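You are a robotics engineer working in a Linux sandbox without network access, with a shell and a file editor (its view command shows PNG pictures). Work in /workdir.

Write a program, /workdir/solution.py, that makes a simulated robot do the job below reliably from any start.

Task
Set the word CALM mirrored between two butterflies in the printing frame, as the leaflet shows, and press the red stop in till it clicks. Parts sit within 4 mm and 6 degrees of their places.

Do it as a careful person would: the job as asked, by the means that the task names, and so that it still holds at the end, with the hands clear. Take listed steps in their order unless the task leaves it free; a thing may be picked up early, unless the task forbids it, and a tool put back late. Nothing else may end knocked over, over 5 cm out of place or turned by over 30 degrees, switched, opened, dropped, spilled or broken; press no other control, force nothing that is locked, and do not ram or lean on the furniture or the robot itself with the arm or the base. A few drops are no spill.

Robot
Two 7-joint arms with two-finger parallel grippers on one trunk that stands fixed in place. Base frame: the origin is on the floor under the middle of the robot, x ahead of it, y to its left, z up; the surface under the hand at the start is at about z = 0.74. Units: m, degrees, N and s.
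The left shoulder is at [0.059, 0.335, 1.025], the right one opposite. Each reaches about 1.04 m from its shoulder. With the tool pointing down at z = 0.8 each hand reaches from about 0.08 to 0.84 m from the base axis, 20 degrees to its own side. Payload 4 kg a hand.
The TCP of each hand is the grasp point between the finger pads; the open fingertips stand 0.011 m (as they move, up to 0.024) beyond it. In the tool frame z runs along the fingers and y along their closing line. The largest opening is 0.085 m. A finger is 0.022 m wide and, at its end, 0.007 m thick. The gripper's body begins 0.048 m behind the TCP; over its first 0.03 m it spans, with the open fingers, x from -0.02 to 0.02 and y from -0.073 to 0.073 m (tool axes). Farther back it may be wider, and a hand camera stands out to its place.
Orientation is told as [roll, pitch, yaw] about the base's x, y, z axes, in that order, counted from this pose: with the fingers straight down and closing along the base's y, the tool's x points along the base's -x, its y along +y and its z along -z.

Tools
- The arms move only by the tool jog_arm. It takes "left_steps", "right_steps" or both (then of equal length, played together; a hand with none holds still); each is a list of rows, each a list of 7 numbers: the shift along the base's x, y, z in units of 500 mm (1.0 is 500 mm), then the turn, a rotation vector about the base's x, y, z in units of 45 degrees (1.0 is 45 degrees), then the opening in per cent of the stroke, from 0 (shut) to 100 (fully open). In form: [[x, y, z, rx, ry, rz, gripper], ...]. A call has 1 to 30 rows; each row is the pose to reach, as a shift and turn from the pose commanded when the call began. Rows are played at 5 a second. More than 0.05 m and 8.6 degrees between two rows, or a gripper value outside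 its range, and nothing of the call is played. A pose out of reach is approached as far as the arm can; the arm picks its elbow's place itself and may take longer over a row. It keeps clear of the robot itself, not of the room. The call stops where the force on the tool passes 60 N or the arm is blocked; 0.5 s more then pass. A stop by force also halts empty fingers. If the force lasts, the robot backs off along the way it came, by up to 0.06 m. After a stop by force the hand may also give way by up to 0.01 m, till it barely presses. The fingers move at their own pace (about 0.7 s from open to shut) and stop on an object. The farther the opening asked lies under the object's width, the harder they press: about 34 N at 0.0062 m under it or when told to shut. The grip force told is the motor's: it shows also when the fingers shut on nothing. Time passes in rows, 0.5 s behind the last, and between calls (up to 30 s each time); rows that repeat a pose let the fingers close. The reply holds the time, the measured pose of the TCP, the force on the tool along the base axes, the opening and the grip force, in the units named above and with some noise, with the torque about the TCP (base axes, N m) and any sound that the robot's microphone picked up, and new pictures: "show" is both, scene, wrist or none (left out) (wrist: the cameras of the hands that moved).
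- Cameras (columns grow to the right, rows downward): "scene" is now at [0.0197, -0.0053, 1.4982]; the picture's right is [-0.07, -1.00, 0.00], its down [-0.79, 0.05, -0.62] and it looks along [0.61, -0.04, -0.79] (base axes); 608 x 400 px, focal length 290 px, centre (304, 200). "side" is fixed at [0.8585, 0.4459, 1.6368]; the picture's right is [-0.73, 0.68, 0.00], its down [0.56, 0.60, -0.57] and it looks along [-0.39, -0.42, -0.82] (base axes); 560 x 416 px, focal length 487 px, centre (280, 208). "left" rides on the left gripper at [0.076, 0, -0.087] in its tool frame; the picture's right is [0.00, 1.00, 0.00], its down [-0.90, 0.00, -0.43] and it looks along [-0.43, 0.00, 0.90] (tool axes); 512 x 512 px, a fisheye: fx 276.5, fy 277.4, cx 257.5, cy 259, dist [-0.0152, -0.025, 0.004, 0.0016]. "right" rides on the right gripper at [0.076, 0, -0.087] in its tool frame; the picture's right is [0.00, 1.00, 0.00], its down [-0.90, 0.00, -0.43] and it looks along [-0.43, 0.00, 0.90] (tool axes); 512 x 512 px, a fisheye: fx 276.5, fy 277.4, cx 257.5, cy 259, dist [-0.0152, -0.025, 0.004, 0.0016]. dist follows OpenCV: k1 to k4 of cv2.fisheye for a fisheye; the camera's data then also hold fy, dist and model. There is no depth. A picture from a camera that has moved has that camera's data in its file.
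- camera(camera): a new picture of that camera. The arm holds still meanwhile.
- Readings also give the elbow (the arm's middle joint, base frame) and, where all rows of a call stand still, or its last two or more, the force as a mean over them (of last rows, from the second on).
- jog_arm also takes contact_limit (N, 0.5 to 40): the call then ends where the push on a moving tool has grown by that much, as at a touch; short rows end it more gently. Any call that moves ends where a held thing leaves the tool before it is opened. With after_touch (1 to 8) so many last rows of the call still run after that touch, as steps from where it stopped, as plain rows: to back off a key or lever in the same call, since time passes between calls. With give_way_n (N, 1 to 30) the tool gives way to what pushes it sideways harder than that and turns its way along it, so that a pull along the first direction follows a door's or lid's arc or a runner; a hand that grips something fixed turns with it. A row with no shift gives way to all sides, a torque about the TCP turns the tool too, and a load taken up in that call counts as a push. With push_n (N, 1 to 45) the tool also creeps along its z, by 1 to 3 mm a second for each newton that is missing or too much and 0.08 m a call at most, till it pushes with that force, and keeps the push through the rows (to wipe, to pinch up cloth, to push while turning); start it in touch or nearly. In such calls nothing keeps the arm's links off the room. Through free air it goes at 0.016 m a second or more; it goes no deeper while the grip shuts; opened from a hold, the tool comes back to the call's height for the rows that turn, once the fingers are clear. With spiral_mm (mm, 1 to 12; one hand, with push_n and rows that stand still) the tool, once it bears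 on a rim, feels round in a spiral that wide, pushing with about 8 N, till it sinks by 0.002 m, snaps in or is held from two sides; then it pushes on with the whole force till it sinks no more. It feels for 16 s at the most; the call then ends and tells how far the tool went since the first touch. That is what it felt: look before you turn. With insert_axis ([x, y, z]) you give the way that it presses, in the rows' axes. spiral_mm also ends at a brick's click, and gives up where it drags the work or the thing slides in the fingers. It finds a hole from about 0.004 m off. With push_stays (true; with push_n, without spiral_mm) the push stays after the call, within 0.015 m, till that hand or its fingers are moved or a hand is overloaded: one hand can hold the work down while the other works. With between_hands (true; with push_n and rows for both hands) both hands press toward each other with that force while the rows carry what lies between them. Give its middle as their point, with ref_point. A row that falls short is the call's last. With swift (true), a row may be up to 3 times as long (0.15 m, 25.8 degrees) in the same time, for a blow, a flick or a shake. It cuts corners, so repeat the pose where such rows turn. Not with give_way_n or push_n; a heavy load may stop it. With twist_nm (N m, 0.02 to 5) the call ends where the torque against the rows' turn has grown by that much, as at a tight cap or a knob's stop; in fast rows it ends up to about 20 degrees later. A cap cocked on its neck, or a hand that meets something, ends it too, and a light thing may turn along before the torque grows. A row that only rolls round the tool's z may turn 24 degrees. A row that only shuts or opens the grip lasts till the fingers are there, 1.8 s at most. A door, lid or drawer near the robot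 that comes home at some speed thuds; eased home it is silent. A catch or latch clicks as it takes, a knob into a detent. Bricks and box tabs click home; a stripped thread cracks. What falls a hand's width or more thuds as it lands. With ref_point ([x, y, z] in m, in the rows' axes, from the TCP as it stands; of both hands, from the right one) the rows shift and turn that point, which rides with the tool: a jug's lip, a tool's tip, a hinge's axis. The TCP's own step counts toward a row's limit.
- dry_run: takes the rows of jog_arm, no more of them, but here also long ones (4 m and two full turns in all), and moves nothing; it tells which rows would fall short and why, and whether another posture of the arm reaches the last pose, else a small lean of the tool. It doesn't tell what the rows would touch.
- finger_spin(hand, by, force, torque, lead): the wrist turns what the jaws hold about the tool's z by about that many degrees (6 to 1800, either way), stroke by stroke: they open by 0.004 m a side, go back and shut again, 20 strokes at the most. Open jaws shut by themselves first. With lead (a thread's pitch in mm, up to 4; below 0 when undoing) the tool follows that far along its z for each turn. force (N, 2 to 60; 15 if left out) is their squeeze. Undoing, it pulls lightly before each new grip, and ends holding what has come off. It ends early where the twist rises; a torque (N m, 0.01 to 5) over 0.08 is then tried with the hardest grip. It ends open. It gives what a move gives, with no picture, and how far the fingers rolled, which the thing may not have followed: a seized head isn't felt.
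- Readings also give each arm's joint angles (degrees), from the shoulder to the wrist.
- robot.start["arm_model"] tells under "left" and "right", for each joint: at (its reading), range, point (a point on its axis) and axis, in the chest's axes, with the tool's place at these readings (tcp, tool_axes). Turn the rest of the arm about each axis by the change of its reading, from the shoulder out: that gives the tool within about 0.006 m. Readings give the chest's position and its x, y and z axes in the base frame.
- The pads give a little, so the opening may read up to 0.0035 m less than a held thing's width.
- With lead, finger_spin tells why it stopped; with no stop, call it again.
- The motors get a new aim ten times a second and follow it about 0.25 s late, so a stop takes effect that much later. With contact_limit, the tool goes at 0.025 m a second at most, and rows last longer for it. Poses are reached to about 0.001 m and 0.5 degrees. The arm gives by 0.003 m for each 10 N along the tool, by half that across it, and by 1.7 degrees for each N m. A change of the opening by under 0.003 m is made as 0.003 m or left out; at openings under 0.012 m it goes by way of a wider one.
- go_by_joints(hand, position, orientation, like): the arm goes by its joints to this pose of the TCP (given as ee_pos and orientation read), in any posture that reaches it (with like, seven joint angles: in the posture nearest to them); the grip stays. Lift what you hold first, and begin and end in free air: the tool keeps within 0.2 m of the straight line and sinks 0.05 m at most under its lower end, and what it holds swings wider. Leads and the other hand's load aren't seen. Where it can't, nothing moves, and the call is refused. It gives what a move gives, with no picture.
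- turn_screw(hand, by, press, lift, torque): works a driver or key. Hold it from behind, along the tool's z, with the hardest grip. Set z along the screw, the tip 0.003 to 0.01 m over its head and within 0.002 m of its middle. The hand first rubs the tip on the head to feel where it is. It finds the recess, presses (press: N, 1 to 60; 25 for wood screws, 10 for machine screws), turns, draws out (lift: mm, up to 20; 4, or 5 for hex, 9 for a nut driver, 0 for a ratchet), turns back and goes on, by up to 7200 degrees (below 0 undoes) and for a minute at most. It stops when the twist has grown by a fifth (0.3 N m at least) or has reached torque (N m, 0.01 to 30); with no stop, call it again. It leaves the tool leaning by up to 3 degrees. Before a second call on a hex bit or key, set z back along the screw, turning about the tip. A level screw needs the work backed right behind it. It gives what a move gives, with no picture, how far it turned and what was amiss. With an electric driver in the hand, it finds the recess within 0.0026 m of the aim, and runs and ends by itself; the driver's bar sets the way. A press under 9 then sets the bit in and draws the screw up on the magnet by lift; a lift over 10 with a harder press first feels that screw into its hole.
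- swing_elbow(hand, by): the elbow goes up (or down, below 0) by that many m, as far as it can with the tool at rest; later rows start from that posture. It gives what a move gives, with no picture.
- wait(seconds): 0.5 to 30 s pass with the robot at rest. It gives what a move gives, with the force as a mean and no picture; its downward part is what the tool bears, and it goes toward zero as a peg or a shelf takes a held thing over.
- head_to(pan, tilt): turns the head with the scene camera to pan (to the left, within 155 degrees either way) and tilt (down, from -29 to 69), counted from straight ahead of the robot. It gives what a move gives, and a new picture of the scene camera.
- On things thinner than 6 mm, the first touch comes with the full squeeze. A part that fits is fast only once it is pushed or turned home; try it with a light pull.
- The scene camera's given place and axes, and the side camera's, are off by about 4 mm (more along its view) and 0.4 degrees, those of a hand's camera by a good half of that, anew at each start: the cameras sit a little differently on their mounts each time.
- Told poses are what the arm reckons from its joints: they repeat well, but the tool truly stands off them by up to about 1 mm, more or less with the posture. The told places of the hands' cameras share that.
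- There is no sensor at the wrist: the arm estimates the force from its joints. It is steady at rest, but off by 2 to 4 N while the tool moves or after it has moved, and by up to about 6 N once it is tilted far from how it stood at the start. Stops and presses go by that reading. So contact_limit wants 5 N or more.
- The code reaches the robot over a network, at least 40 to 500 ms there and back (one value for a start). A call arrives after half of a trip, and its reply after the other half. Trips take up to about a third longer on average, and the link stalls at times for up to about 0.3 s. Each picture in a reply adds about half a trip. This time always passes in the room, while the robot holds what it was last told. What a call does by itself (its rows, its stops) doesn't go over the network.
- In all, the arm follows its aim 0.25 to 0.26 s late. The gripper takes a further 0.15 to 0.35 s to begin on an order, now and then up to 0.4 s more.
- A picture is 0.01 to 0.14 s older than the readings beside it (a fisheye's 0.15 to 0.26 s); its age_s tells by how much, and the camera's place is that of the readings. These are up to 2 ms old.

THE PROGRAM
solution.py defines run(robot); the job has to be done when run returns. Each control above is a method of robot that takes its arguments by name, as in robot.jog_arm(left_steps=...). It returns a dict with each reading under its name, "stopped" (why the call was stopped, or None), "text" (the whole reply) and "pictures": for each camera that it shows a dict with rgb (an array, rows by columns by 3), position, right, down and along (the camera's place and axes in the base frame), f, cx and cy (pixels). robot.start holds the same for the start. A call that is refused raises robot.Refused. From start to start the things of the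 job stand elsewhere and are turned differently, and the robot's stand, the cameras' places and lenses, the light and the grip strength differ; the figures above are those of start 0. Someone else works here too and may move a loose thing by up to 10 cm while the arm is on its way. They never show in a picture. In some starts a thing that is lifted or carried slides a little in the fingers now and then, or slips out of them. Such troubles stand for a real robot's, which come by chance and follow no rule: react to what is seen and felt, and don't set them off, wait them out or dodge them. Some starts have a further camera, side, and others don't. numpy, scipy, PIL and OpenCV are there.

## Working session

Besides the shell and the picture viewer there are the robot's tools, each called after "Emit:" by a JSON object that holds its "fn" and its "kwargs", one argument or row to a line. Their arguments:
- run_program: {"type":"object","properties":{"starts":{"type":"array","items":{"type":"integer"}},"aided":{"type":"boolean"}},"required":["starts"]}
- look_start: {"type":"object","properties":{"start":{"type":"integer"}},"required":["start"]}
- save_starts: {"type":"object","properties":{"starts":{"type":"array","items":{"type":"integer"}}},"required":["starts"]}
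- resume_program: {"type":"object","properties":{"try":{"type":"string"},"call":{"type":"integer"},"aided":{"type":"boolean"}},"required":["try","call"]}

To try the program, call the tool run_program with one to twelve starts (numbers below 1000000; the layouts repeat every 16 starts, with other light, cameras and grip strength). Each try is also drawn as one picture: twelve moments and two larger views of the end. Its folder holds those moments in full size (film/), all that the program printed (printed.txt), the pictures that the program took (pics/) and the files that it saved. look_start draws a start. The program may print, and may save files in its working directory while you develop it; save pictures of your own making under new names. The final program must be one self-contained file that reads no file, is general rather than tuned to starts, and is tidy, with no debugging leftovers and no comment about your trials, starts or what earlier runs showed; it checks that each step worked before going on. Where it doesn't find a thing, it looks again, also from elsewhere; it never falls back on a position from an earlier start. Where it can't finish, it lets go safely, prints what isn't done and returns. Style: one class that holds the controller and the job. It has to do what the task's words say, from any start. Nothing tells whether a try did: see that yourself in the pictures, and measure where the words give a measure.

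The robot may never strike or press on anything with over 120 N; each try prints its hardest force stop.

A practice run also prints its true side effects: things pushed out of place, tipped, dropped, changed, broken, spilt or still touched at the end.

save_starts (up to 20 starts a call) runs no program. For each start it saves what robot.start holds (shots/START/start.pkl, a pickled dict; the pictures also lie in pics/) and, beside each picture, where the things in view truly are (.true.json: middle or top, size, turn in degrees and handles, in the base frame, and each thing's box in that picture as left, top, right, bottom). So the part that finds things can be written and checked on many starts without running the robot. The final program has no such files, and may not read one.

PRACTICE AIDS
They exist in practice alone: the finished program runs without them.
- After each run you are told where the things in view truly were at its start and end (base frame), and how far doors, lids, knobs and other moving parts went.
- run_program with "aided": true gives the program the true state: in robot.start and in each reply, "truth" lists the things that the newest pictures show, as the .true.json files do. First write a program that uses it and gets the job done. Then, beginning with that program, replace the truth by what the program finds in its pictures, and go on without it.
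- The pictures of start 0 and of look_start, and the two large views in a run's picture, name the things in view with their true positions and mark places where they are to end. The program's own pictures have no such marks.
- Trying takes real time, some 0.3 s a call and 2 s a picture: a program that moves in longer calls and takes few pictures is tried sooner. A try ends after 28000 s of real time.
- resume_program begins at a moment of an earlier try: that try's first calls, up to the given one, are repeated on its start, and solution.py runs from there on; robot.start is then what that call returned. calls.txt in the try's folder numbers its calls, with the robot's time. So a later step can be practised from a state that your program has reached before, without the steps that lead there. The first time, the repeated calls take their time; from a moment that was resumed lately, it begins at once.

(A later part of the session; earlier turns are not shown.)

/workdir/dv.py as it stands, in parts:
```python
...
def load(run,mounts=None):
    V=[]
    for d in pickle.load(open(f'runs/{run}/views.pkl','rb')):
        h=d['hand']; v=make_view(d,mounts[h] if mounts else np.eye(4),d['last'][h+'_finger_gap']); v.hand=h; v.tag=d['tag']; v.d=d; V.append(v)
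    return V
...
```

Emit:
{"fn": "run_program", "kwargs": {
  "starts": [1004,1005,1006,1007,1008,1009,1010,1011,1012,1013,1014,1015]
}}

```text
start 1004: the program ran to its end; ended at 1121 s after 633 calls; force stops 0; side effects: none; picture: runs/045_start1004/film.png
truly, at the start (base frame, m): printing frame middle [0.615, -0.192, 0.75], turned -143.0 degrees; butterfly ornament middle [0.678, 0.221, 0.758], turned 92.0 degrees; letter m block middle [0.63, 0.097, 0.758], turned -176.0 degrees; letter l block middle [0.676, -0.367, 0.758], turned 141.0 degrees; letter a block middle [0.614, 0.041, 0.758], turned -5.0 degrees; letter c block middle [0.527, -0.499, 0.752], turned 173.0 degrees; butterfly ornament middle [0.544, -0.392, 0.755], turned -161.0 degrees; end stop middle [0.625, -0.566, 0.752], turned -107.0 degrees; type board middle [0.63, 0.134, 0.743], turned -90.0 degrees; letter e block middle [0.681, 0.154, 0.758], turned -95.0 degrees; sorts board middle [0.664, -0.446, 0.743], turned -92.0 degrees; letter p block middle [0.718, -0.472, 0.758], turned -88.0 degrees
truly, at the end (base frame, m): printing frame middle [0.616, -0.191, 0.75], turned -143.0 degrees; butterfly ornament middle [0.569, -0.226, 0.762], turned -143.0 degrees; letter m block middle [0.652, -0.164, 0.762], turned -143.0 degrees; letter l block middle [0.631, -0.18, 0.762], turned -143.0 degrees; letter a block middle [0.612, -0.194, 0.762], turned -143.0 degrees; letter c block middle [0.592, -0.209, 0.762], turned -143.0 degrees; butterfly ornament middle [0.678, -0.145, 0.762], turned -143.0 degrees; end stop middle [0.547, -0.242, 0.762], turned -143.0 degrees; sorts board middle [0.664, -0.446, 0.743], turned -92.0 degrees; type board middle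 [0.63, 0.134, 0.743], turned -90.0 degrees; letter p block middle [0.718, -0.472, 0.758], turned -88.0 degrees; letter e block middle [0.681, 0.154, 0.758], turned -95.0 degrees
Trying again: the M slipped out of the fingers.
Trying again: the stop slipped out of the fingers.
Trying again: the stop doesn't click this way up.
Trying again: the stop slipped out of the fingers.
The line is set and the stop has clicked.

start 1005: the program ran to its end; ended at 786 s after 416 calls; force stops 0; side effects: none; picture: runs/045_start1005/film.png
truly, at the start (base frame, m): printing frame middle [0.609, -0.038, 0.75], turned -111.0 degrees; butterfly ornament middle [0.676, 0.178, 0.758], turned -114.0 degrees; letter m block middle [0.624, 0.261, 0.758], turned 53.0 degrees; letter l block middle [0.551, -0.338, 0.758], turned -7.0 degrees; letter a block middle [0.614, 0.352, 0.758], turned 100.0 degrees; letter c block middle [0.641, -0.354, 0.758], turned -68.0 degrees; butterfly ornament middle [0.545, -0.217, 0.758], turned 104.0 degrees; end stop middle [0.605, -0.431, 0.751], turned -116.0 degrees; type board middle [0.641, 0.271, 0.743], turned -85.0 degrees; letter e block middle [0.689, 0.295, 0.758], turned -90.0 degrees; sorts board middle [0.64, -0.308, 0.743], turned -91.0 degrees
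truly, at the end (base frame, m): printing frame middle [0.61, -0.038, 0.75], turned -111.0 degrees; butterfly ornament middle [0.637, 0.035, 0.762], turned -111.0 degrees; letter m block middle [0.625, 0.004, 0.762], turned -111.0 degrees; letter l block middle [0.616, -0.02, 0.762], turned -111.0 degrees; letter a block middle [0.608, -0.042, 0.762], turned -111.0 degrees; letter c block middle [0.599, -0.066, 0.762], turned -111.0 degrees; butterfly ornament middle [0.589, -0.093, 0.762], turned -111.0 degrees; end stop middle [0.579, -0.118, 0.762], turned -111.0 degrees; sorts board middle [0.64, -0.308, 0.743], turned -91.0 degrees; type board middle [0.641, 0.271, 0.743], turned -85.0 degrees; letter p block middle [0.694, -0.334, 0.758], turned -87.0 degrees; letter e block middle [0.689, 0.295, 0.758], turned -90.0 degrees
Trying again: the stop isn't where it was.
Trying again: the stop doesn't click this way up.
The line is set and the stop has clicked.

start 1006: the program ran to its end; ended at 768 s after 440 calls; force stops 0; side effects: none; picture: runs/045_start1006/film.png
truly, at the start (base frame, m): printing frame middle [0.63, -0.07, 0.75], turned -86.0 degrees; butterfly ornament middle [0.609, 0.137, 0.758], turned -160.0 degrees; letter m block middle [0.52, 0.14, 0.758], turned 81.0 degrees; letter l block middle [0.634, -0.338, 0.758], turned 17.0 degrees; letter a block middle [0.59, 0.312, 0.758], turned -49.0 degrees; letter c block middle [0.579, -0.228, 0.752], turned 82.0 degrees; butterfly ornament middle [0.524, -0.358, 0.758], turned 36.0 degrees; end stop middle [0.57, -0.486, 0.751], turned -89.0 degrees; type board middle [0.582, 0.236, 0.743], turned -97.0 degrees; sorts board middle [0.575, -0.362, 0.743],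 turned -89.0 degrees; letter e block middle [0.634, 0.249, 0.758], turned -102.0 degrees; letter p block middle [0.63, -0.387, 0.758], turned -85.0 degrees; wood type leaflet middle [0.842, -0.126, 0.873], turned -89.0 degrees
truly, at the end (base frame, m): printing frame middle [0.63, -0.07, 0.75], turned -86.0 degrees; butterfly ornament middle [0.626, 0.007, 0.762], turned -86.0 degrees; letter m block middle [0.628, -0.025, 0.762], turned -86.0 degrees; letter l block middle [0.629, -0.051, 0.762], turned -86.0 degrees; letter a block middle [0.631, -0.074, 0.762], turned -86.0 degrees; letter c block middle [0.632, -0.1, 0.762], turned -86.0 degrees; butterfly ornament middle [0.634, -0.128, 0.762], turned -86.0 degrees; end stop middle [0.635, -0.156, 0.762], turned 93.0 degrees; sorts board middle [0.575, -0.362, 0.743], turned -89.0 degrees; type board middle [0.582, 0.236, 0.743], turned -97.0 degrees; letter p block middle [0.63, -0.387, 0.758], turned -85.0 degrees; letter e block middle [0.634, 0.249, 0.758], turned -102.0 degrees
Trying again: the stop doesn't click this way up.
The line is set and the stop has clicked.

start 1007: the program ran to its end; ended at 607 s after 300 calls; force stops 0; side effects: none; picture: runs/045_start1007/film.png
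truly, at the start (base frame, m): printing frame middle [0.708, -0.005, 0.75], turned -12.0 degrees; butterfly ornament middle [0.653, 0.241, 0.758], turned -37.0 degrees; letter m block middle [0.747, 0.337, 0.758], turned 67.0 degrees; letter l block middle [0.625, -0.205, 0.758], turned -133.0 degrees; letter a block middle [0.749, 0.216, 0.758], turned -97.0 degrees; letter c block middle [0.776, -0.217, 0.758], turned -40.0 degrees; butterfly ornament middle [0.574, -0.326, 0.758], turned -156.0 degrees; end stop middle [0.577, -0.403, 0.748], turned -19.0 degrees; type board middle [0.666, 0.288, 0.743], turned -108.0 degrees; letter e block middle [0.72, 0.292, 0.758], turned -113.0 degrees; sorts board middle [0.693, -0.301, 0.743], turned -105.0 degrees; letter p block middle [0.74, -0.339, 0.758], turned -101.0 degrees
truly, at the end (base frame, m): printing frame middle [0.707, -0.005, 0.75], turned -12.0 degrees; butterfly ornament middle [0.632, 0.012, 0.762], turned -12.0 degrees; letter m block middle [0.664, 0.004, 0.762], turned -12.0 degrees; letter l block middle [0.689, -0.001, 0.762], turned -12.0 degrees; letter a block middle [0.712, -0.006, 0.762], turned -12.0 degrees; letter c block middle [0.737, -0.011, 0.762], turned -12.0 degrees; butterfly ornament middle [0.765, -0.017, 0.762], turned -12.0 degrees; end stop middle [0.791, -0.023, 0.762], turned -12.0 degrees; type board middle [0.666, 0.288, 0.743], turned -108.0 degrees; sorts board middle [0.693, -0.301, 0.743], turned -105.0 degrees; letter e block middle [0.72, 0.292, 0.758], turned -113.0 degrees; letter p block middle [0.74, -0.339, 0.758], turned -101.0 degrees
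The line is set and the stop has clicked.

start 1008: the program ran to its end; ended at 793 s after 412 calls; force stops 0; side effects: none; picture: runs/045_start1008/film.png
truly, at the start (base frame, m): printing frame middle [0.607, -0.094, 0.75], turned 155.0 degrees; butterfly ornament middle [0.694, 0.245, 0.757], turned -172.0 degrees; letter m block middle [0.507, 0.182, 0.758], turned 4.0 degrees; letter l block middle [0.556, -0.239, 0.758], turned -32.0 degrees; letter a block middle [0.551, 0.386, 0.757], turned 3.0 degrees; letter c block middle [0.485, -0.283, 0.758], turned -1.0 degrees; butterfly ornament middle [0.602, -0.432, 0.758], turned -114.0 degrees; end stop middle [0.531, -0.431, 0.754], turned 57.0 degrees; sorts board middle [0.589, -0.339, 0.743], turned -93.0 degrees; letter p block middle [0.642, -0.368, 0.758], turned -89.0 degrees; type board middle [0.581, 0.267, 0.743], turned -96.0 degrees; letter e block middle [0.633, 0.281, 0.758], turned -101.0 degrees
truly, at the end (base frame, m): printing frame middle [0.608, -0.094, 0.75], turned 155.0 degrees; butterfly ornament middle [0.555, -0.069, 0.762], turned 155.0 degrees; letter m block middle [0.648, -0.114, 0.762], turned 155.0 degrees; letter l block middle [0.625, -0.102, 0.762], turned 155.0 degrees; letter a block middle [0.604, -0.092, 0.762], turned 155.0 degrees; letter c block middle [0.581, -0.082, 0.762], turned 155.0 degrees; butterfly ornament middle [0.678, -0.127, 0.762], turned 155.0 degrees; end stop middle [0.53, -0.058, 0.762], turned -25.0 degrees; sorts board middle [0.589, -0.339, 0.743], turned -93.0 degrees; type board middle [0.581, 0.267, 0.743], turned -96.0 degrees; letter p block middle [0.642, -0.367, 0.758], turned -89.0 degrees; letter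 e block middle [0.633, 0.281, 0.758], turned -101.0 degrees
Trying again: the stop doesn't click this way up.
The line is set and the stop has clicked.

start 1009: the program ran to its end; ended at 942 s after 438 calls; force stops 0; side effects: none; picture: runs/045_start1009/film.png
truly, at the start (base frame, m): printing frame middle [0.674, -0.058, 0.75], turned 131.0 degrees; butterfly ornament middle [0.755, 0.246, 0.752], turned 83.0 degrees; letter m block middle [0.599, 0.344, 0.752], turned 155.0 degrees; letter l block middle [0.573, -0.399, 0.758], turned 117.0 degrees; letter a block middle [0.522, 0.247, 0.758], turned 100.0 degrees; letter c block middle [0.748, -0.367, 0.756], turned 136.0 degrees; butterfly ornament middle [0.523, -0.453, 0.756], turned 79.0 degrees; end stop middle [0.652, -0.47, 0.754], turned -97.0 degrees; sorts board middle [0.631, -0.354, 0.743], turned -101.0 degrees; type board middle [0.613, 0.2, 0.743], turned -95.0 degrees; letter e block middle [0.665, 0.216, 0.758], turned -100.0 degrees; letter p block middle [0.68, -0.389, 0.758], turned -97.0 degrees
truly, at the end (base frame, m): printing frame middle [0.674, -0.058, 0.75], turned 131.0 degrees; butterfly ornament middle [0.725, -0.116, 0.762], turned 131.0 degrees; letter m block middle [0.704, -0.092, 0.762], turned 131.0 degrees; letter l block middle [0.687, -0.073, 0.762], turned 131.0 degrees; letter a block middle [0.671, -0.055, 0.762], turned 131.0 degrees; letter c block middle [0.655, -0.036, 0.762], turned 131.0 degrees; butterfly ornament middle [0.635, -0.014, 0.762], turned 131.0 degrees; end stop middle [0.618, 0.006, 0.762], turned -49.0 degrees; sorts board middle [0.631, -0.354, 0.743], turned -101.0 degrees; type board middle [0.613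, 0.2, 0.743], turned -95.0 degrees; letter p block middle [0.68, -0.389, 0.758], turned -97.0 degrees; letter e block middle [0.665, 0.216, 0.758], turned -100.0 degrees
Trying again: the M isn't where it was.
Trying again: the stop doesn't click this way up.
The line is set and the stop has clicked.

start 1010: the program ran to its end; ended at 796 s after 423 calls; force stops 0; side effects: none; picture: runs/045_start1010/film.png
truly, at the start (base frame, m): printing frame middle [0.602, -0.124, 0.75], turned -10.0 degrees; butterfly ornament middle [0.602, 0.159, 0.758], turned -146.0 degrees; letter m block middle [0.635, 0.253, 0.758], turned -118.0 degrees; letter l block middle [0.478, -0.446, 0.758], turned 100.0 degrees; letter a block middle [0.495, 0.138, 0.758], turned -99.0 degrees; letter c block middle [0.501, -0.329, 0.758], turned 46.0 degrees; butterfly ornament middle [0.712, -0.365, 0.752], turned 87.0 degrees; end stop middle [0.548, -0.489, 0.754], turned -69.0 degrees; sorts board middle [0.569, -0.428, 0.743], turned -94.0 degrees; letter p block middle [0.622, -0.457, 0.758], turned -90.0 degrees; type board middle [0.574, 0.203, 0.743], turned -116.0 degrees; letter e block middle [0.628, 0.199, 0.758], turned -121.0 degrees; wood type leaflet middle [0.861, -0.169, 0.873], turned -85.0 degrees
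truly, at the end (base frame, m): printing frame middle [0.601, -0.124, 0.75], turned -10.0 degrees; butterfly ornament middle [0.525, -0.111, 0.762], turned -10.0 degrees; letter m block middle [0.557, -0.116, 0.762], turned -10.0 degrees; letter l block middle [0.582, -0.121, 0.762], turned -10.0 degrees; letter a block middle [0.606, -0.124, 0.762], turned -10.0 degrees; letter c block middle [0.631, -0.129, 0.762], turned -10.0 degrees; butterfly ornament middle [0.659, -0.134, 0.762], turned -10.0 degrees; end stop middle [0.686, -0.139, 0.762], turned -10.0 degrees; sorts board middle [0.569, -0.428, 0.743], turned -94.0 degrees; letter p block middle [0.622, -0.457, 0.758], turned -90.0 degrees; type board middle [0.574, 0.203, 0.743], turned -116.0 degrees; letter e block middle [0.628, 0.199, 0.758], turned -121.0 degrees
Trying again: the butterfly slipped out of the fingers.
Trying again: the stop doesn't click this way up.
The line is set and the stop has clicked.

start 1011: the program ran to its end; ended at 464 s after 251 calls; force stops 0; side effects: none; picture: runs/045_start1011/film.png
truly, at the start (base frame, m): printing frame middle [0.657, 0.018, 0.75], turned -2.0 degrees; butterfly ornament middle [0.619, 0.201, 0.758], turned 56.0 degrees; letter m block middle [0.652, 0.359, 0.758], turned -103.0 degrees; letter l block middle [0.76, -0.27, 0.758], turned 166.0 degrees; letter a block middle [0.712, 0.166, 0.758], turned 103.0 degrees; letter c block middle [0.59, -0.379, 0.758], turned -34.0 degrees; butterfly ornament middle [0.583, -0.253, 0.758], turned 12.0 degrees; end stop middle [0.631, -0.44, 0.757], turned -89.0 degrees; type board middle [0.697, 0.25, 0.743], turned -95.0 degrees; letter e block middle [0.748,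 0.265, 0.758], turned -100.0 degrees
truly, at the end (base frame, m): printing frame middle [0.657, 0.018, 0.75], turned -2.0 degrees; butterfly ornament middle [0.579, 0.021, 0.762], turned -2.0 degrees; letter m block middle [0.612, 0.02, 0.762], turned -2.0 degrees; letter l block middle [0.638, 0.019, 0.762], turned -2.0 degrees; letter a block middle [0.661, 0.018, 0.762], turned -2.0 degrees; letter c block middle [0.687, 0.018, 0.762], turned -2.0 degrees; butterfly ornament middle [0.716, 0.017, 0.762], turned -2.0 degrees; end stop middle [0.742, 0.016, 0.762], turned 178.0 degrees; sorts board middle [0.679, -0.358, 0.743], turned -89.0 degrees; type board middle [0.697, 0.25, 0.743], turned -95.0 degrees; letter p block middle [0.735, -0.382, 0.758], turned -85.0 degrees
The line is set and the stop has clicked.

start 1012: the program ran to its end; ended at 814 s after 447 calls; force stops 0; side effects: none; picture: runs/045_start1012/film.png
truly, at the start (base frame, m): printing frame middle [0.636, 0.018, 0.75], turned -171.0 degrees; butterfly ornament middle [0.796, 0.196, 0.756], turned -97.0 degrees; letter m block middle [0.657, 0.4, 0.758], turned -139.0 degrees; letter l block middle [0.731, -0.371, 0.758], turned -59.0 degrees; letter a block middle [0.58, 0.318, 0.756], turned -100.0 degrees; letter c block middle [0.573, -0.221, 0.755], turned 126.0 degrees; butterfly ornament middle [0.678, -0.379, 0.758], turned 91.0 degrees; end stop middle [0.622, -0.347, 0.754], turned -121.0 degrees; type board middle [0.695, 0.296, 0.743], turned -100.0 degrees; letter e block middle [0.748, 0.307, 0.758], turned -105.0 degrees; sorts board middle [0.692, -0.272, 0.743], turned -92.0 degrees
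truly, at the end (base frame, m): printing frame middle [0.637, 0.018, 0.75], turned -171.0 degrees; butterfly ornament middle [0.713, 0.029, 0.762], turned -171.0 degrees; letter m block middle [0.681, 0.024, 0.762], turned -171.0 degrees; letter l block middle [0.656, 0.021, 0.762], turned -171.0 degrees; letter a block middle [0.632, 0.017, 0.762], turned -171.0 degrees; letter c block middle [0.607, 0.014, 0.762], turned -171.0 degrees; butterfly ornament middle [0.578, 0.009, 0.762], turned -171.0 degrees; end stop middle [0.552, 0.005, 0.762], turned 9.0 degrees; type board middle [0.696, 0.296, 0.743], turned -100.0 degrees; sorts board middle [0.692, -0.272, 0.743], turned -92.0 degrees; letter p block middle [0.746, -0.299, 0.758], turned -88.0 degrees; letter e block middle [0.748, 0.307, 0.758], turned -105.0 degrees
Trying again: the butterfly slipped out of the fingers.
Trying again: the L slipped out of the fingers.
Trying again: the stop doesn't click this way up.
The line is set and the stop has clicked.

start 1013: the program ran to its end; ended at 590 s after 346 calls; force stops 0; side effects: none; picture: runs/045_start1013/film.png
truly, at the start (base frame, m): printing frame middle [0.705, -0.174, 0.75], turned 27.0 degrees; butterfly ornament middle [0.606, 0.123, 0.758], turned -84.0 degrees; letter m block middle [0.699, 0.18, 0.758], turned 156.0 degrees; letter l block middle [0.767, -0.526, 0.758], turned 139.0 degrees; letter a block middle [0.593, 0.202, 0.758], turned -130.0 degrees; letter c block middle [0.675, -0.481, 0.758], turned 7.0 degrees; butterfly ornament middle [0.627, -0.437, 0.758], turned -166.0 degrees; end stop middle [0.653, -0.58, 0.754], turned -55.0 degrees; type board middle [0.667, 0.111, 0.743], turned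 -98.0 degrees; letter e block middle [0.72, 0.124, 0.758], turned -103.0 degrees; sorts board middle [0.687, -0.458, 0.743], turned -71.0 degrees; letter p block middle [0.747, -0.464, 0.758], turned -67.0 degrees
truly, at the end (base frame, m): printing frame middle [0.705, -0.173, 0.75], turned 27.0 degrees; butterfly ornament middle [0.757, -0.147, 0.762], turned 27.0 degrees; letter m block middle [0.665, -0.193, 0.762], turned 27.0 degrees; letter l block middle [0.688, -0.182, 0.762], turned 27.0 degrees; letter a block middle [0.709, -0.172, 0.762], turned 27.0 degrees; letter c block middle [0.731, -0.16, 0.762], turned 27.0 degrees; butterfly ornament middle [0.636, -0.208, 0.762], turned 27.0 degrees; end stop middle [0.782, -0.135, 0.762], turned -153.0 degrees; sorts board middle [0.687, -0.458, 0.743], turned -71.0 degrees
The line is set and the stop has clicked.

start 1014: the program ran to its end; ended at 635 s after 350 calls; force stops 0; side effects: none; picture: runs/045_start1014/film.png
truly, at the start (base frame, m): printing frame middle [0.608, -0.191, 0.75], turned 133.0 degrees; butterfly ornament middle [0.705, 0.022, 0.758], turned 139.0 degrees; letter m block middle [0.591, 0.151, 0.758], turned -110.0 degrees; letter l block middle [0.557, -0.351, 0.756], turned -12.0 degrees; letter a block middle [0.533, 0.231, 0.758], turned 179.0 degrees; letter c block middle [0.575, -0.453, 0.758], turned -7.0 degrees; butterfly ornament middle [0.683, -0.552, 0.758], turned 139.0 degrees; end stop middle [0.608, -0.563, 0.754], turned -164.0 degrees; sorts board middle [0.642, -0.47, 0.743], turned -90.0 degrees; letter p block middle [0.697, -0.495, 0.758], turned -86.0 degrees; type board middle [0.628, 0.118, 0.743], turned -92.0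 degrees; letter e block middle [0.679, 0.136, 0.758], turned -97.0 degrees
truly, at the end (base frame, m): printing frame middle [0.608, -0.191, 0.75], turned 133.0 degrees; butterfly ornament middle [0.661, -0.247, 0.762], turned 133.0 degrees; letter m block middle [0.639, -0.224, 0.762], turned 133.0 degrees; letter l block middle [0.622, -0.205, 0.762], turned 133.0 degrees; letter a block middle [0.605, -0.188, 0.762], turned 134.0 degrees; letter c block middle [0.588, -0.169, 0.762], turned 134.0 degrees; butterfly ornament middle [0.568, -0.148, 0.762], turned 133.0 degrees; end stop middle [0.549, -0.129, 0.762], turned -47.0 degrees; sorts board middle [0.642, -0.47, 0.743], turned -90.0 degrees; letter p block middle [0.697, -0.495, 0.758], turned -86.0 degrees; type board middle [0.628, 0.118, 0.743], turned -92.0 degrees; letter e block middle [0.679, 0.136, 0.758], turned -97.0 degrees
The line is set and the stop has clicked.

start 1015: the program ran to its end; ended at 496 s after 275 calls; force stops 0; side effects: none; picture: runs/045_start1015/film.png
truly, at the start (base frame, m): printing frame middle [0.601, -0.011, 0.75], turned -72.0 degrees; butterfly ornament middle [0.601, 0.379, 0.758], turned 32.0 degrees; letter m block middle [0.657, 0.208, 0.758], turned -108.0 degrees; letter l block middle [0.543, -0.337, 0.758], turned -60.0 degrees; letter a block middle [0.473, 0.2, 0.754], turned 6.0 degrees; letter c block middle [0.64, -0.224, 0.758], turned 111.0 degrees; butterfly ornament middle [0.504, -0.414, 0.756], turned 116.0 degrees; end stop middle [0.605, -0.44, 0.754], turned -92.0 degrees; type board middle [0.591, 0.281, 0.743], turned -86.0 degrees; letter e block middle [0.639, 0.305, 0.758], turned -91.0 degrees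; sorts board middle [0.617, -0.335, 0.743], turned -86.0 degrees; letter p block middle [0.674, -0.356, 0.758], turned -82.0 degrees; wood type leaflet middle [0.847, 0.051, 0.873], turned -85.0 degrees
truly, at the end (base frame, m): printing frame middle [0.601, -0.011, 0.75], turned -72.0 degrees; butterfly ornament middle [0.576, 0.063, 0.762], turned -72.0 degrees; letter m block middle [0.587, 0.032, 0.762], turned -72.0 degrees; letter l block middle [0.594, 0.008, 0.762], turned -72.0 degrees; letter a block middle [0.602, -0.015, 0.762], turned -72.0 degrees; letter c block middle [0.61, -0.039, 0.762], turned -72.0 degrees; butterfly ornament middle [0.619, -0.066, 0.762], turned -72.0 degrees; end stop middle [0.628, -0.092, 0.762], turned 108.0 degrees; type board middle [0.591, 0.281, 0.743], turned -86.0 degrees; sorts board middle [0.617, -0.335, 0.743], turned -86.0 degrees; letter e block middle [0.639, 0.305, 0.758], turned -91.0 degrees; letter p block middle [0.674, -0.356, 0.758], turned -82.0 degrees
The line is set and the stop has clicked.
```

```bash
cd /workdir; cat > /tmp/chk.py <<'E'
import numpy as np
# frame(x,y,yaw); B, M, L, A, C, B, stop (x,y,yaw)
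D={
1004:[(.616,-.191,-143),(.569,-.226,-143),(.652,-.164,-143),(.631,-.18,-143),(.612,-.194,-143),(.592,-.209,-143),(.678,-.145,-143),(.547,-.242,-143)],
1005:[(.61,-.038,-111),(.637,.035,-111),(.625,.004,-111),(.616,-.02,-111),(.608,-.042,-111),(.599,-.066,-111),(.589,-.093,-111),(.579,-.118,-111)],
1006:[(.63,-.07,-86),(.626,.007,-86),(.628,-.025,-86),(.629,-.051,-86),(.631,-.074,-86),(.632,-.1,-86),(.634,-.128,-86),(.635,-.156,93)],
1007:[(.707,-.005,-12),(.632,.012,-12),(.664,.004,-12),(.689,-.001,-12),(.712,-.006,-12),(.737,-.011,-12),(.765,-.017,-12),(.791,-.023,-12)],
1008:[(.608,-.094,155),(.555,-.069,155),(.648,-.114,155),(.625,-.102,155),(.604,-.092,155),(.581,-.082,155),(.678,-.127,155),(.53,-.058,-25)],
1009:[(.674,-.058,131),(.725,-.116,131),(.704,-.092,131),(.687,-.073,131),(.671,-.055,131),(.655,-.036,131),(.635,-.014,131),(.618,.006,-49)],
1010:[(.601,-.124,-10),(.525,-.111,-10),(.557,-.116,-10),(.582,-.121,-10),(.606,-.124,-10),(.631,-.129,-10),(.659,-.134,-10),(.686,-.139,-10)],
1011:[(.657,.018,-2),(.579,.021,-2),(.612,.02,-2),(.638,.019,-2),(.661,.018,-2),(.687,.018,-2),(.716,.017,-2),(.742,.016,178)],
1012:[(.637,.018,-171),(.713,.029,-171),(.681,.024,-171),(.656,.021,-171),(.632,.017,-171),(.607,.014,-171),(.578,.009,-171),(.552,.005,9)],
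1013:[(.705,-.173,27),(.757,-.147,27),(.665,-.193,27),(.688,-.182,27),(.709,-.172,27),(.731,-.16,27),(.636,-.208,27),(.782,-.135,-153)],
1014:[(.608,-.191,133),(.661,-.247,133),(.639,-.224,133),(.622,-.205,133),(.605,-.188,134),(.588,-.169,134),(.568,-.148,133),(.549,-.129,-47)],
1015:[(.601,-.011,-72),(.576,.063,-72),(.587,.032,-72),(.594,.008,-72),(.602,-.015,-72),(.61,-.039,-72),(.619,-.066,-72),(.628,-.092,108)]}
seat=np.array([-77,-44.5,-19,4.5,30,59,84])
for s,r in D.items():
    f=np.array(r[0]);p=np.array(r[1:]);a=np.radians(f[2]);R=np.array([[np.cos(a),np.sin(a)],[-np.sin(a),np.cos(a)]])
    q=(p[:,:2]-f[:2])@R.T*1000
    if q[0,0]>q[5,0]: q[[0,5]]=q[[5,0]]
    e=np.hypot(q[:,0]-seat,q[:,1]); da=(p[:,2]-f[2]+180)%360-180
    print(s,np.round(e,1),'max',round(e.max(),1),'blocks deg',abs(da[:6]).max(),'stop deg',da[6])
E
python3 /tmp/chk.py; grep -n -i "stop" solution.py | head -60; cat runs/044_*/printed.txt runs/045_*/printed.txt | sed 's/the [A-Za-z]* \(slipped\|isn.t where\)/X \1/' | sort | uniq -c; grep -l slipped runs/044_*/printed.txt runs/045_*/printed.txt | wc -l
```

```text
1004 [0.6 0.5 0.5 0.5 0.1 0.5 2. ] max 2.0 blocks deg 0.0 stop deg 0.0
1005 [1.3 1.1 0.9 0.4 0.2 0.2 1.8] max 1.8 blocks deg 0.0 stop deg 0.0
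1006 [1.4 1.3 0.3 0.8 0.1 0.9 2.4] max 2.4 blocks deg 0.0 stop deg 179.0
1007 [1.  0.6 0.6 0.6 0.7 0.4 1.9] max 1.9 blocks deg 0.0 stop deg 0.0
1008 [0.5 1.2 0.2 0.1 0.7 0.5 1.9] max 1.9 blocks deg 0.0 stop deg -180.0
1009 [0.5 0.9 0.8 0.4 0.9 0.6 1.1] max 1.1 blocks deg 0.0 stop deg -180.0
1010 [0.4 0.3 0.4 1.  0.5 0.3 2.3] max 2.3 blocks deg 0.0 stop deg 0.0
1011 [1.1 0.7 0.3 0.5 1.  1.1 1.4] max 1.4 blocks deg 0.0 stop deg -180.0
1012 [1.  1.  0.2 0.6 0.8 0.8 2. ] max 2.0 blocks deg 0.0 stop deg -180.0
1013 [0.4 0.4 0.4 1.  1.  1.  2.2] max 2.2 blocks deg 0.0 stop deg -180.0
1014 [0.6 0.8 1.  0.3 0.5 0.3 1.8] max 1.8 blocks deg 1.0 stop deg -180.0
1015 [1.4 0.7 1.5 0.5 0.6 1.1 1.5] max 1.5 blocks deg 0.0 stop deg -180.0
1:"""Sets CALM, mirrored, between two butterflies in the printing frame and presses the red stop in.
5:down upright on a bare spot of the table.  The stop looks alike from both ends but clicks only
38:WIDTH = {"butterfly": 0.034, "M": 0.031, "L": 0.020, "A": 0.027, "C": 0.024, "E": 0.022, "P": 0.026, "stop": 0.016}
40:LINE = ("butterfly", "M", "L", "A", "C", "butterfly", "stop")
667:    """Poses from start, where the wrist has that roll, to goal; they turn the way round that the wrist's stops allow."""
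724:    """The pose and, for the stop, those that look the same: half a turn round these axes."""
753:        self.stop_top, self.clicked, self.margin = np.zeros(3), False, 0
788:        """Takes the hand through these poses and tells whether it was stopped or fell short."""
794:            stopped = self.reading["stopped"] or short
795:            self.aim[self.hand] = self.tool if stopped else chunk[-1]
796:            if self.held and (self.gap < self.held.width - 0.005 or "left the tool" in str(stopped)):
802:            if stopped:
807:        """A short straight move; tells whether it was stopped or fell short."""
821:            stops = [shifted(pose, detour + Z * max(0, TABLE + 0.073 - carry(pose, points)[:, 2].min())) for pose in (start, goal)]
822:            over = swing_path(self.hand, stops[0], roll, stops[1])
823:            swept = np.vstack([carry(pose, points) for pose in over[:-1] or stops])
824:            ways.append((min(box_distance(swept, *box).min() for box in self.obstacles()), stops, over))
827:        _, stops, over = max(ways, key=lambda way: way[0])
828:        up, on = straight_path(start, stops[0], 0.04), over + straight_path(stops[1], goal, 0.04) + [goal] * 2
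829:        return [up, on] if stops[0][2, 3] - start[2, 3] > 0.02 else [up + on]
836:            if self.reading["stopped"]:
1127:        """The poses that a part may be in, with the stop's top at the end where it is thought to be."""
1129:        return [pose for pose in poses if pose[:3, 2] @ self.stop_top > 0.3] or poses
1305:        if part.kind == "stop":
1306:            self.stop_top = part.pose[:3, 2]
1372:        entry = np.array([0 if kind == "stop" else 0.003, 0, SLOT_DEPTH + 0.002])
1386:        if kind == "stop":
1400:        # The blocks must lie close up, or they leave no room for the stop; that takes up the slack at the red mark.
1423:        """The hand and the pose that put the lowest edge of the shut fingertips on the stop's top, that far off its middle."""
1424:        top = carry(self.frame, np.array([SLOT_HALF[0] - WIDTH["stop"] / 2 - MM + along, 0, TYPE_HEIGHT - SLOT_DEPTH]))
1435:            raise RuntimeError("no hand can press the stop")
1438:    def press_stop(self, along):
1439:        """Presses on the stop, harder and harder as long as the fingertips stay on it; tells whether it clicked."""
1495:        if part.kind == "stop" and not self.clicked and not any(self.press_stop(along * MM) for along in (0, -3, 3)):
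1496:            self.stop_top = -Z
1497:            raise RuntimeError("the stop doesn't click this way up")
1537:            print("The line is set and the stop has clicked.")
     24 The line is set and the stop has clicked.
      4 Trying again: X isn't where it was.
     17 Trying again: X slipped out of the fingers.
      1 Trying again: the stop didn't go into the slot.
     13 Trying again: the stop doesn't click this way up.
9
```

View /workdir/runs/045_start1006/film.png

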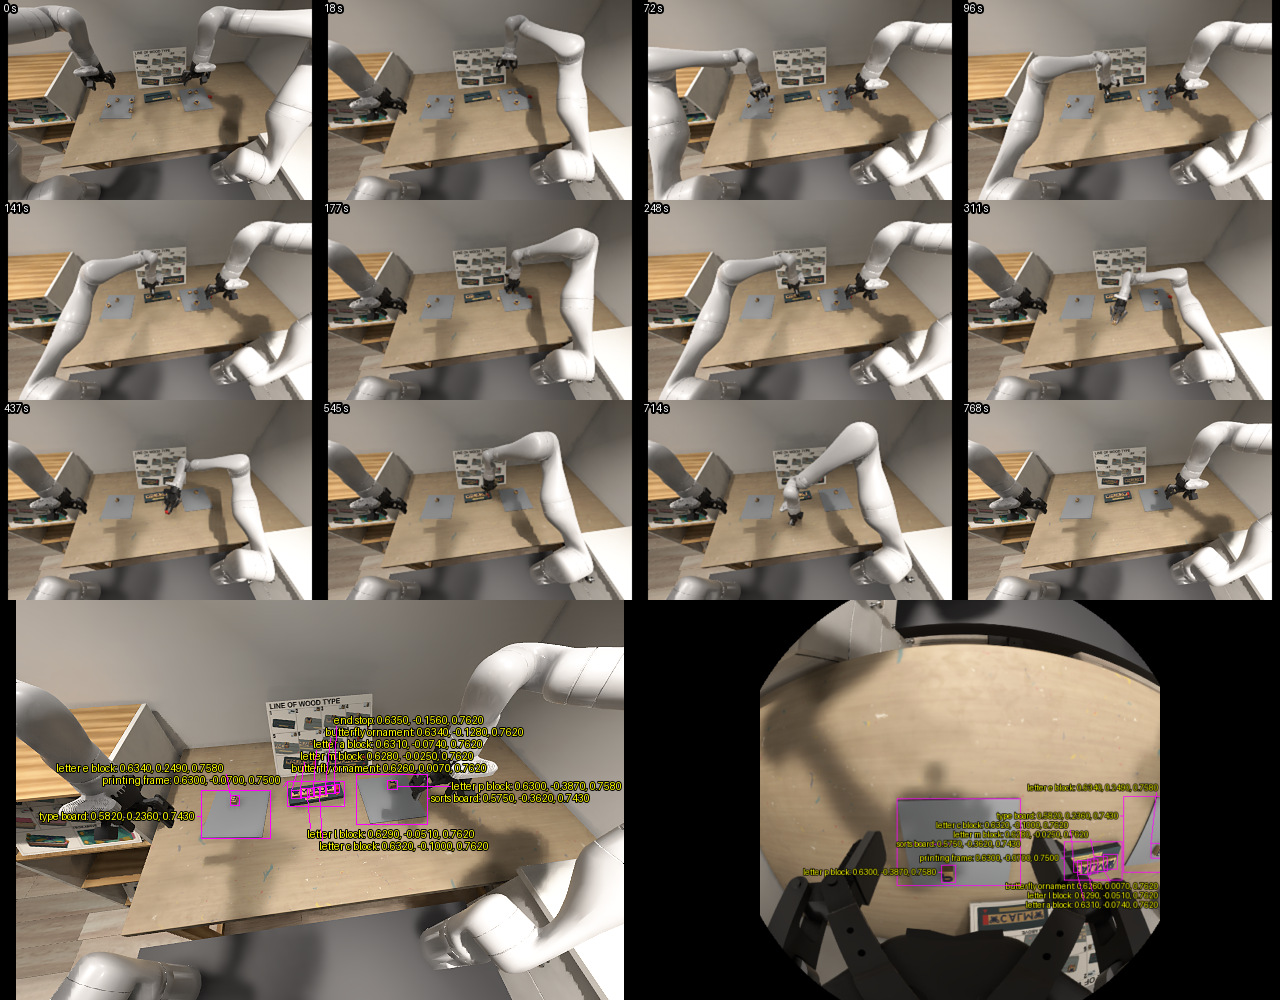

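```bash
cd /workdir; for s in 1007 1010 1011 1015; do echo $s; ls runs/045_start$s/pics | grep png | tail -6; done; cat runs/045_start1007/pics/$(ls runs/045_start1007/pics | grep json | tail -1); sed -n 1,45p solution.py
```

```text
1007
307_right.png
315_right.png
317_right.png
327_right.png
339_right.png
341_right.png
1010
434_right.png
441_right.png
443_right.png
457_right.png
467_right.png
469_right.png
1011
251_right.png
260_right.png
263_right.png
273_right.png
286_right.png
288_right.png
1015
279_right.png
288_right.png
290_right.png
301_right.png
311_right.png
313_right.png
{"position": [0.6662, 0.0557, 0.9582], "right": [0.9807, 0.1062, 0.1637], "down": [0.0379, -0.9266, 0.3741], "along": [0.1915, -0.3607, -0.9128], "f": 276.5, "cx": 257.5, "cy": 259.0, "fy": 277.4, "dist": [-0.0152, -0.025, 0.004, 0.0016], "model": "fisheye", "age_s": 0.182}"""Sets CALM, mirrored, between two butterflies in the printing frame and presses the red stop in.

Every thing is found by fitting its known shape to the edges in the hand cameras' pictures.
A part that lies on its side, or that no hand can take straight to its place, is first set
down upright on a bare spot of the table.  The stop looks alike from both ends but clicks only
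one way up, so it is turned over if it stays silent.  Units: metres and degrees, unless marked as mm.
"""
import itertools
from functools import lru_cache, partial
from types import SimpleNamespace as Record

import cv2
import numpy as np
from scipy import ndimage, sparse

MM = 0.001
X, Y, Z = np.eye(3)

# The robot.
SIDE = {"left": 1, "right": -1}
SHOULDER = {hand: np.array([0.06, side * 0.33, 1.025]) for hand, side in SIDE.items()}
PARKING = {hand: (0.38, side * 0.36, 1.0) for hand, side in SIDE.items()}
# A parked arm has its elbow up and out, and all joints far from their ends.
PARKED_JOINTS = [-60, 30, -85, 105, 30, 75, 145]
UPPER_ARM, FOREARM, WRIST_TO_TCP = 0.421, 0.314, 0.31
TOOL_DOWN = np.diag([-1.0, 1.0, -1.0])
CAMERA_AT = np.array([0.076, 0.0, -0.087])
CAMERA_AXES = np.array([[0.0, -0.9026, -0.4305], [1.0, 0.0, 0.0], [0.0, -0.4305, 0.9026]])
STROKE = 0.085
FINGER_WIDTH = 0.022
# Half the size of the flat end of the two shut fingertips.
TIPS_HALF = np.array([0.009, 0.005])
# Outline of one open fingertip as its hand's camera sees it (mm, tool axes): from, to, outward.
FINGER_OUTLINE = [((9.1, 44.0, 10.7), (9.1, 48.0, 10.7), (1, 0, 0)), ((6.0, 42.7, 10.7), (-7.0, 42.7, 10.7), (0, -1, 0)),
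                  ((-11.0, 43.0, 7.0), (-11.0, 43.0, -16.0), (0, -1, 0)), ((11.0, 49.5, 7.5), (11.0, 49.6, 2.5), (0, 1, 0))]

# The parts: x runs along the line, y up the letter, z out of the face; the origin is the body's middle.
WIDTH = {"butterfly": 0.034, "M": 0.031, "L": 0.020, "A": 0.027, "C": 0.024, "E": 0.022, "P": 0.026, "stop": 0.016}
DEPTH, TYPE_HEIGHT, RELIEF = 0.030, 0.023, 0.003
LINE = ("butterfly", "M", "L", "A", "C", "butterfly", "stop")
# The turns that bring each of a part's six faces up.
FACES = (0 * Z, 90 * X, 90 * Y, -90 * X, -90 * Y, 180 * X)

# The frame: the origin is the middle of its top, x runs toward the red mark, the label lies at -y.
FRAME_HALF = np.array([0.109, 0.040])
```

```bash
cd /workdir; python3 - <<'E'
import cv2,numpy as np,json,glob
F={1007:(.707,-.005,-12),1010:(.601,-.124,-10),1011:(.657,.018,-2),1015:(.601,-.011,-72)}
rows=[]
for s,(x,y,a) in F.items():
    p=sorted(glob.glob(f'runs/045_start{s}/pics/*_right.png'))[-1]
    im=cv2.imread(p);c=json.load(open(p[:-3]+'json'))
    u,v=np.meshgrid(np.linspace(-.12,.12,960),np.linspace(.03,-.03,240));a=np.radians(a)
    P=np.stack([x+u*np.cos(a)-v*np.sin(a),y+u*np.sin(a)+v*np.cos(a),0*u+.775],-1)-c['position']
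    Q=P@np.array([c['right'],c['down'],c['along']]).T
    r=np.hypot(Q[...,0],Q[...,1]);t=np.arctan2(r,Q[...,2]);k=c['dist'];td=t*(1+k[0]*t**2+k[1]*t**4+k[2]*t**6+k[3]*t**8)
    o=cv2.remap(im,(c['cx']+c['f']*td*Q[...,0]/r).astype('f4'),(c['cy']+c['fy']*td*Q[...,1]/r).astype('f4'),cv2.INTER_CUBIC)
    cv2.putText(o,str(s),(5,20),0,.7,(0,255,255),2);rows.append(o)
cv2.imwrite('v/end_lines.png',np.vstack(rows))
E
```

```text
(no output)
```

View /workdir/v/end_lines.png

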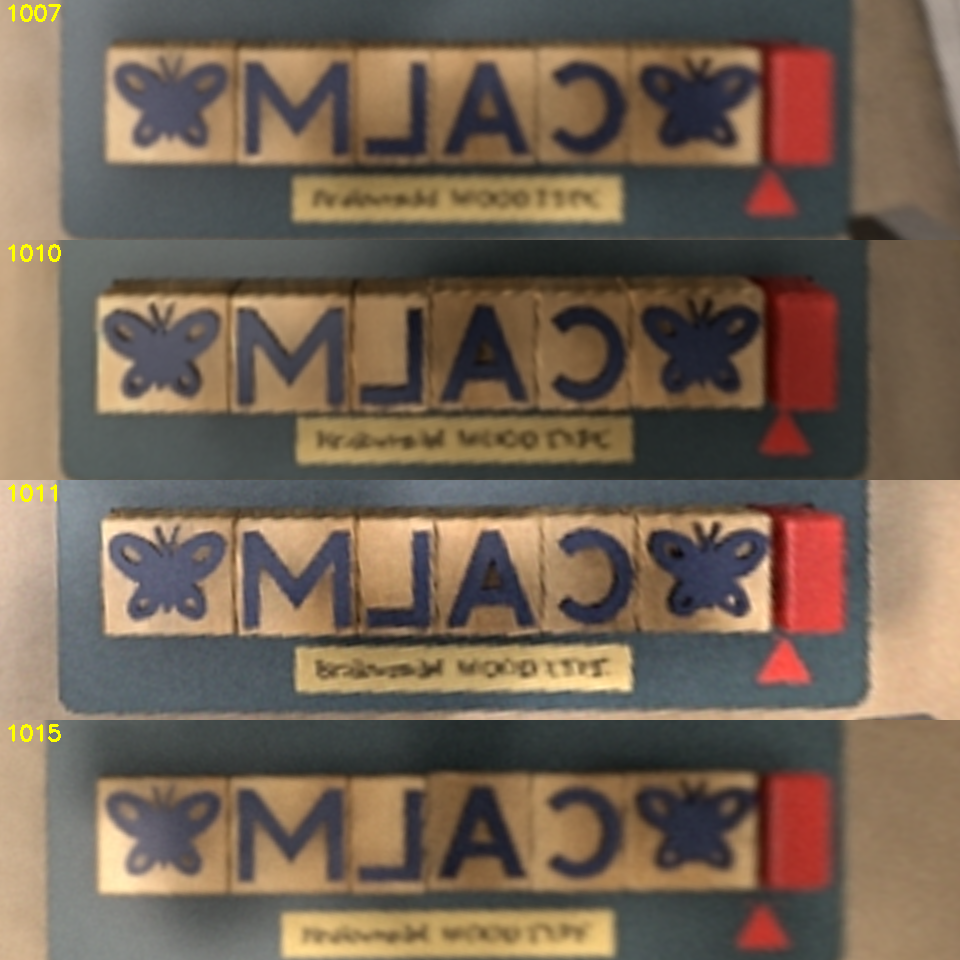

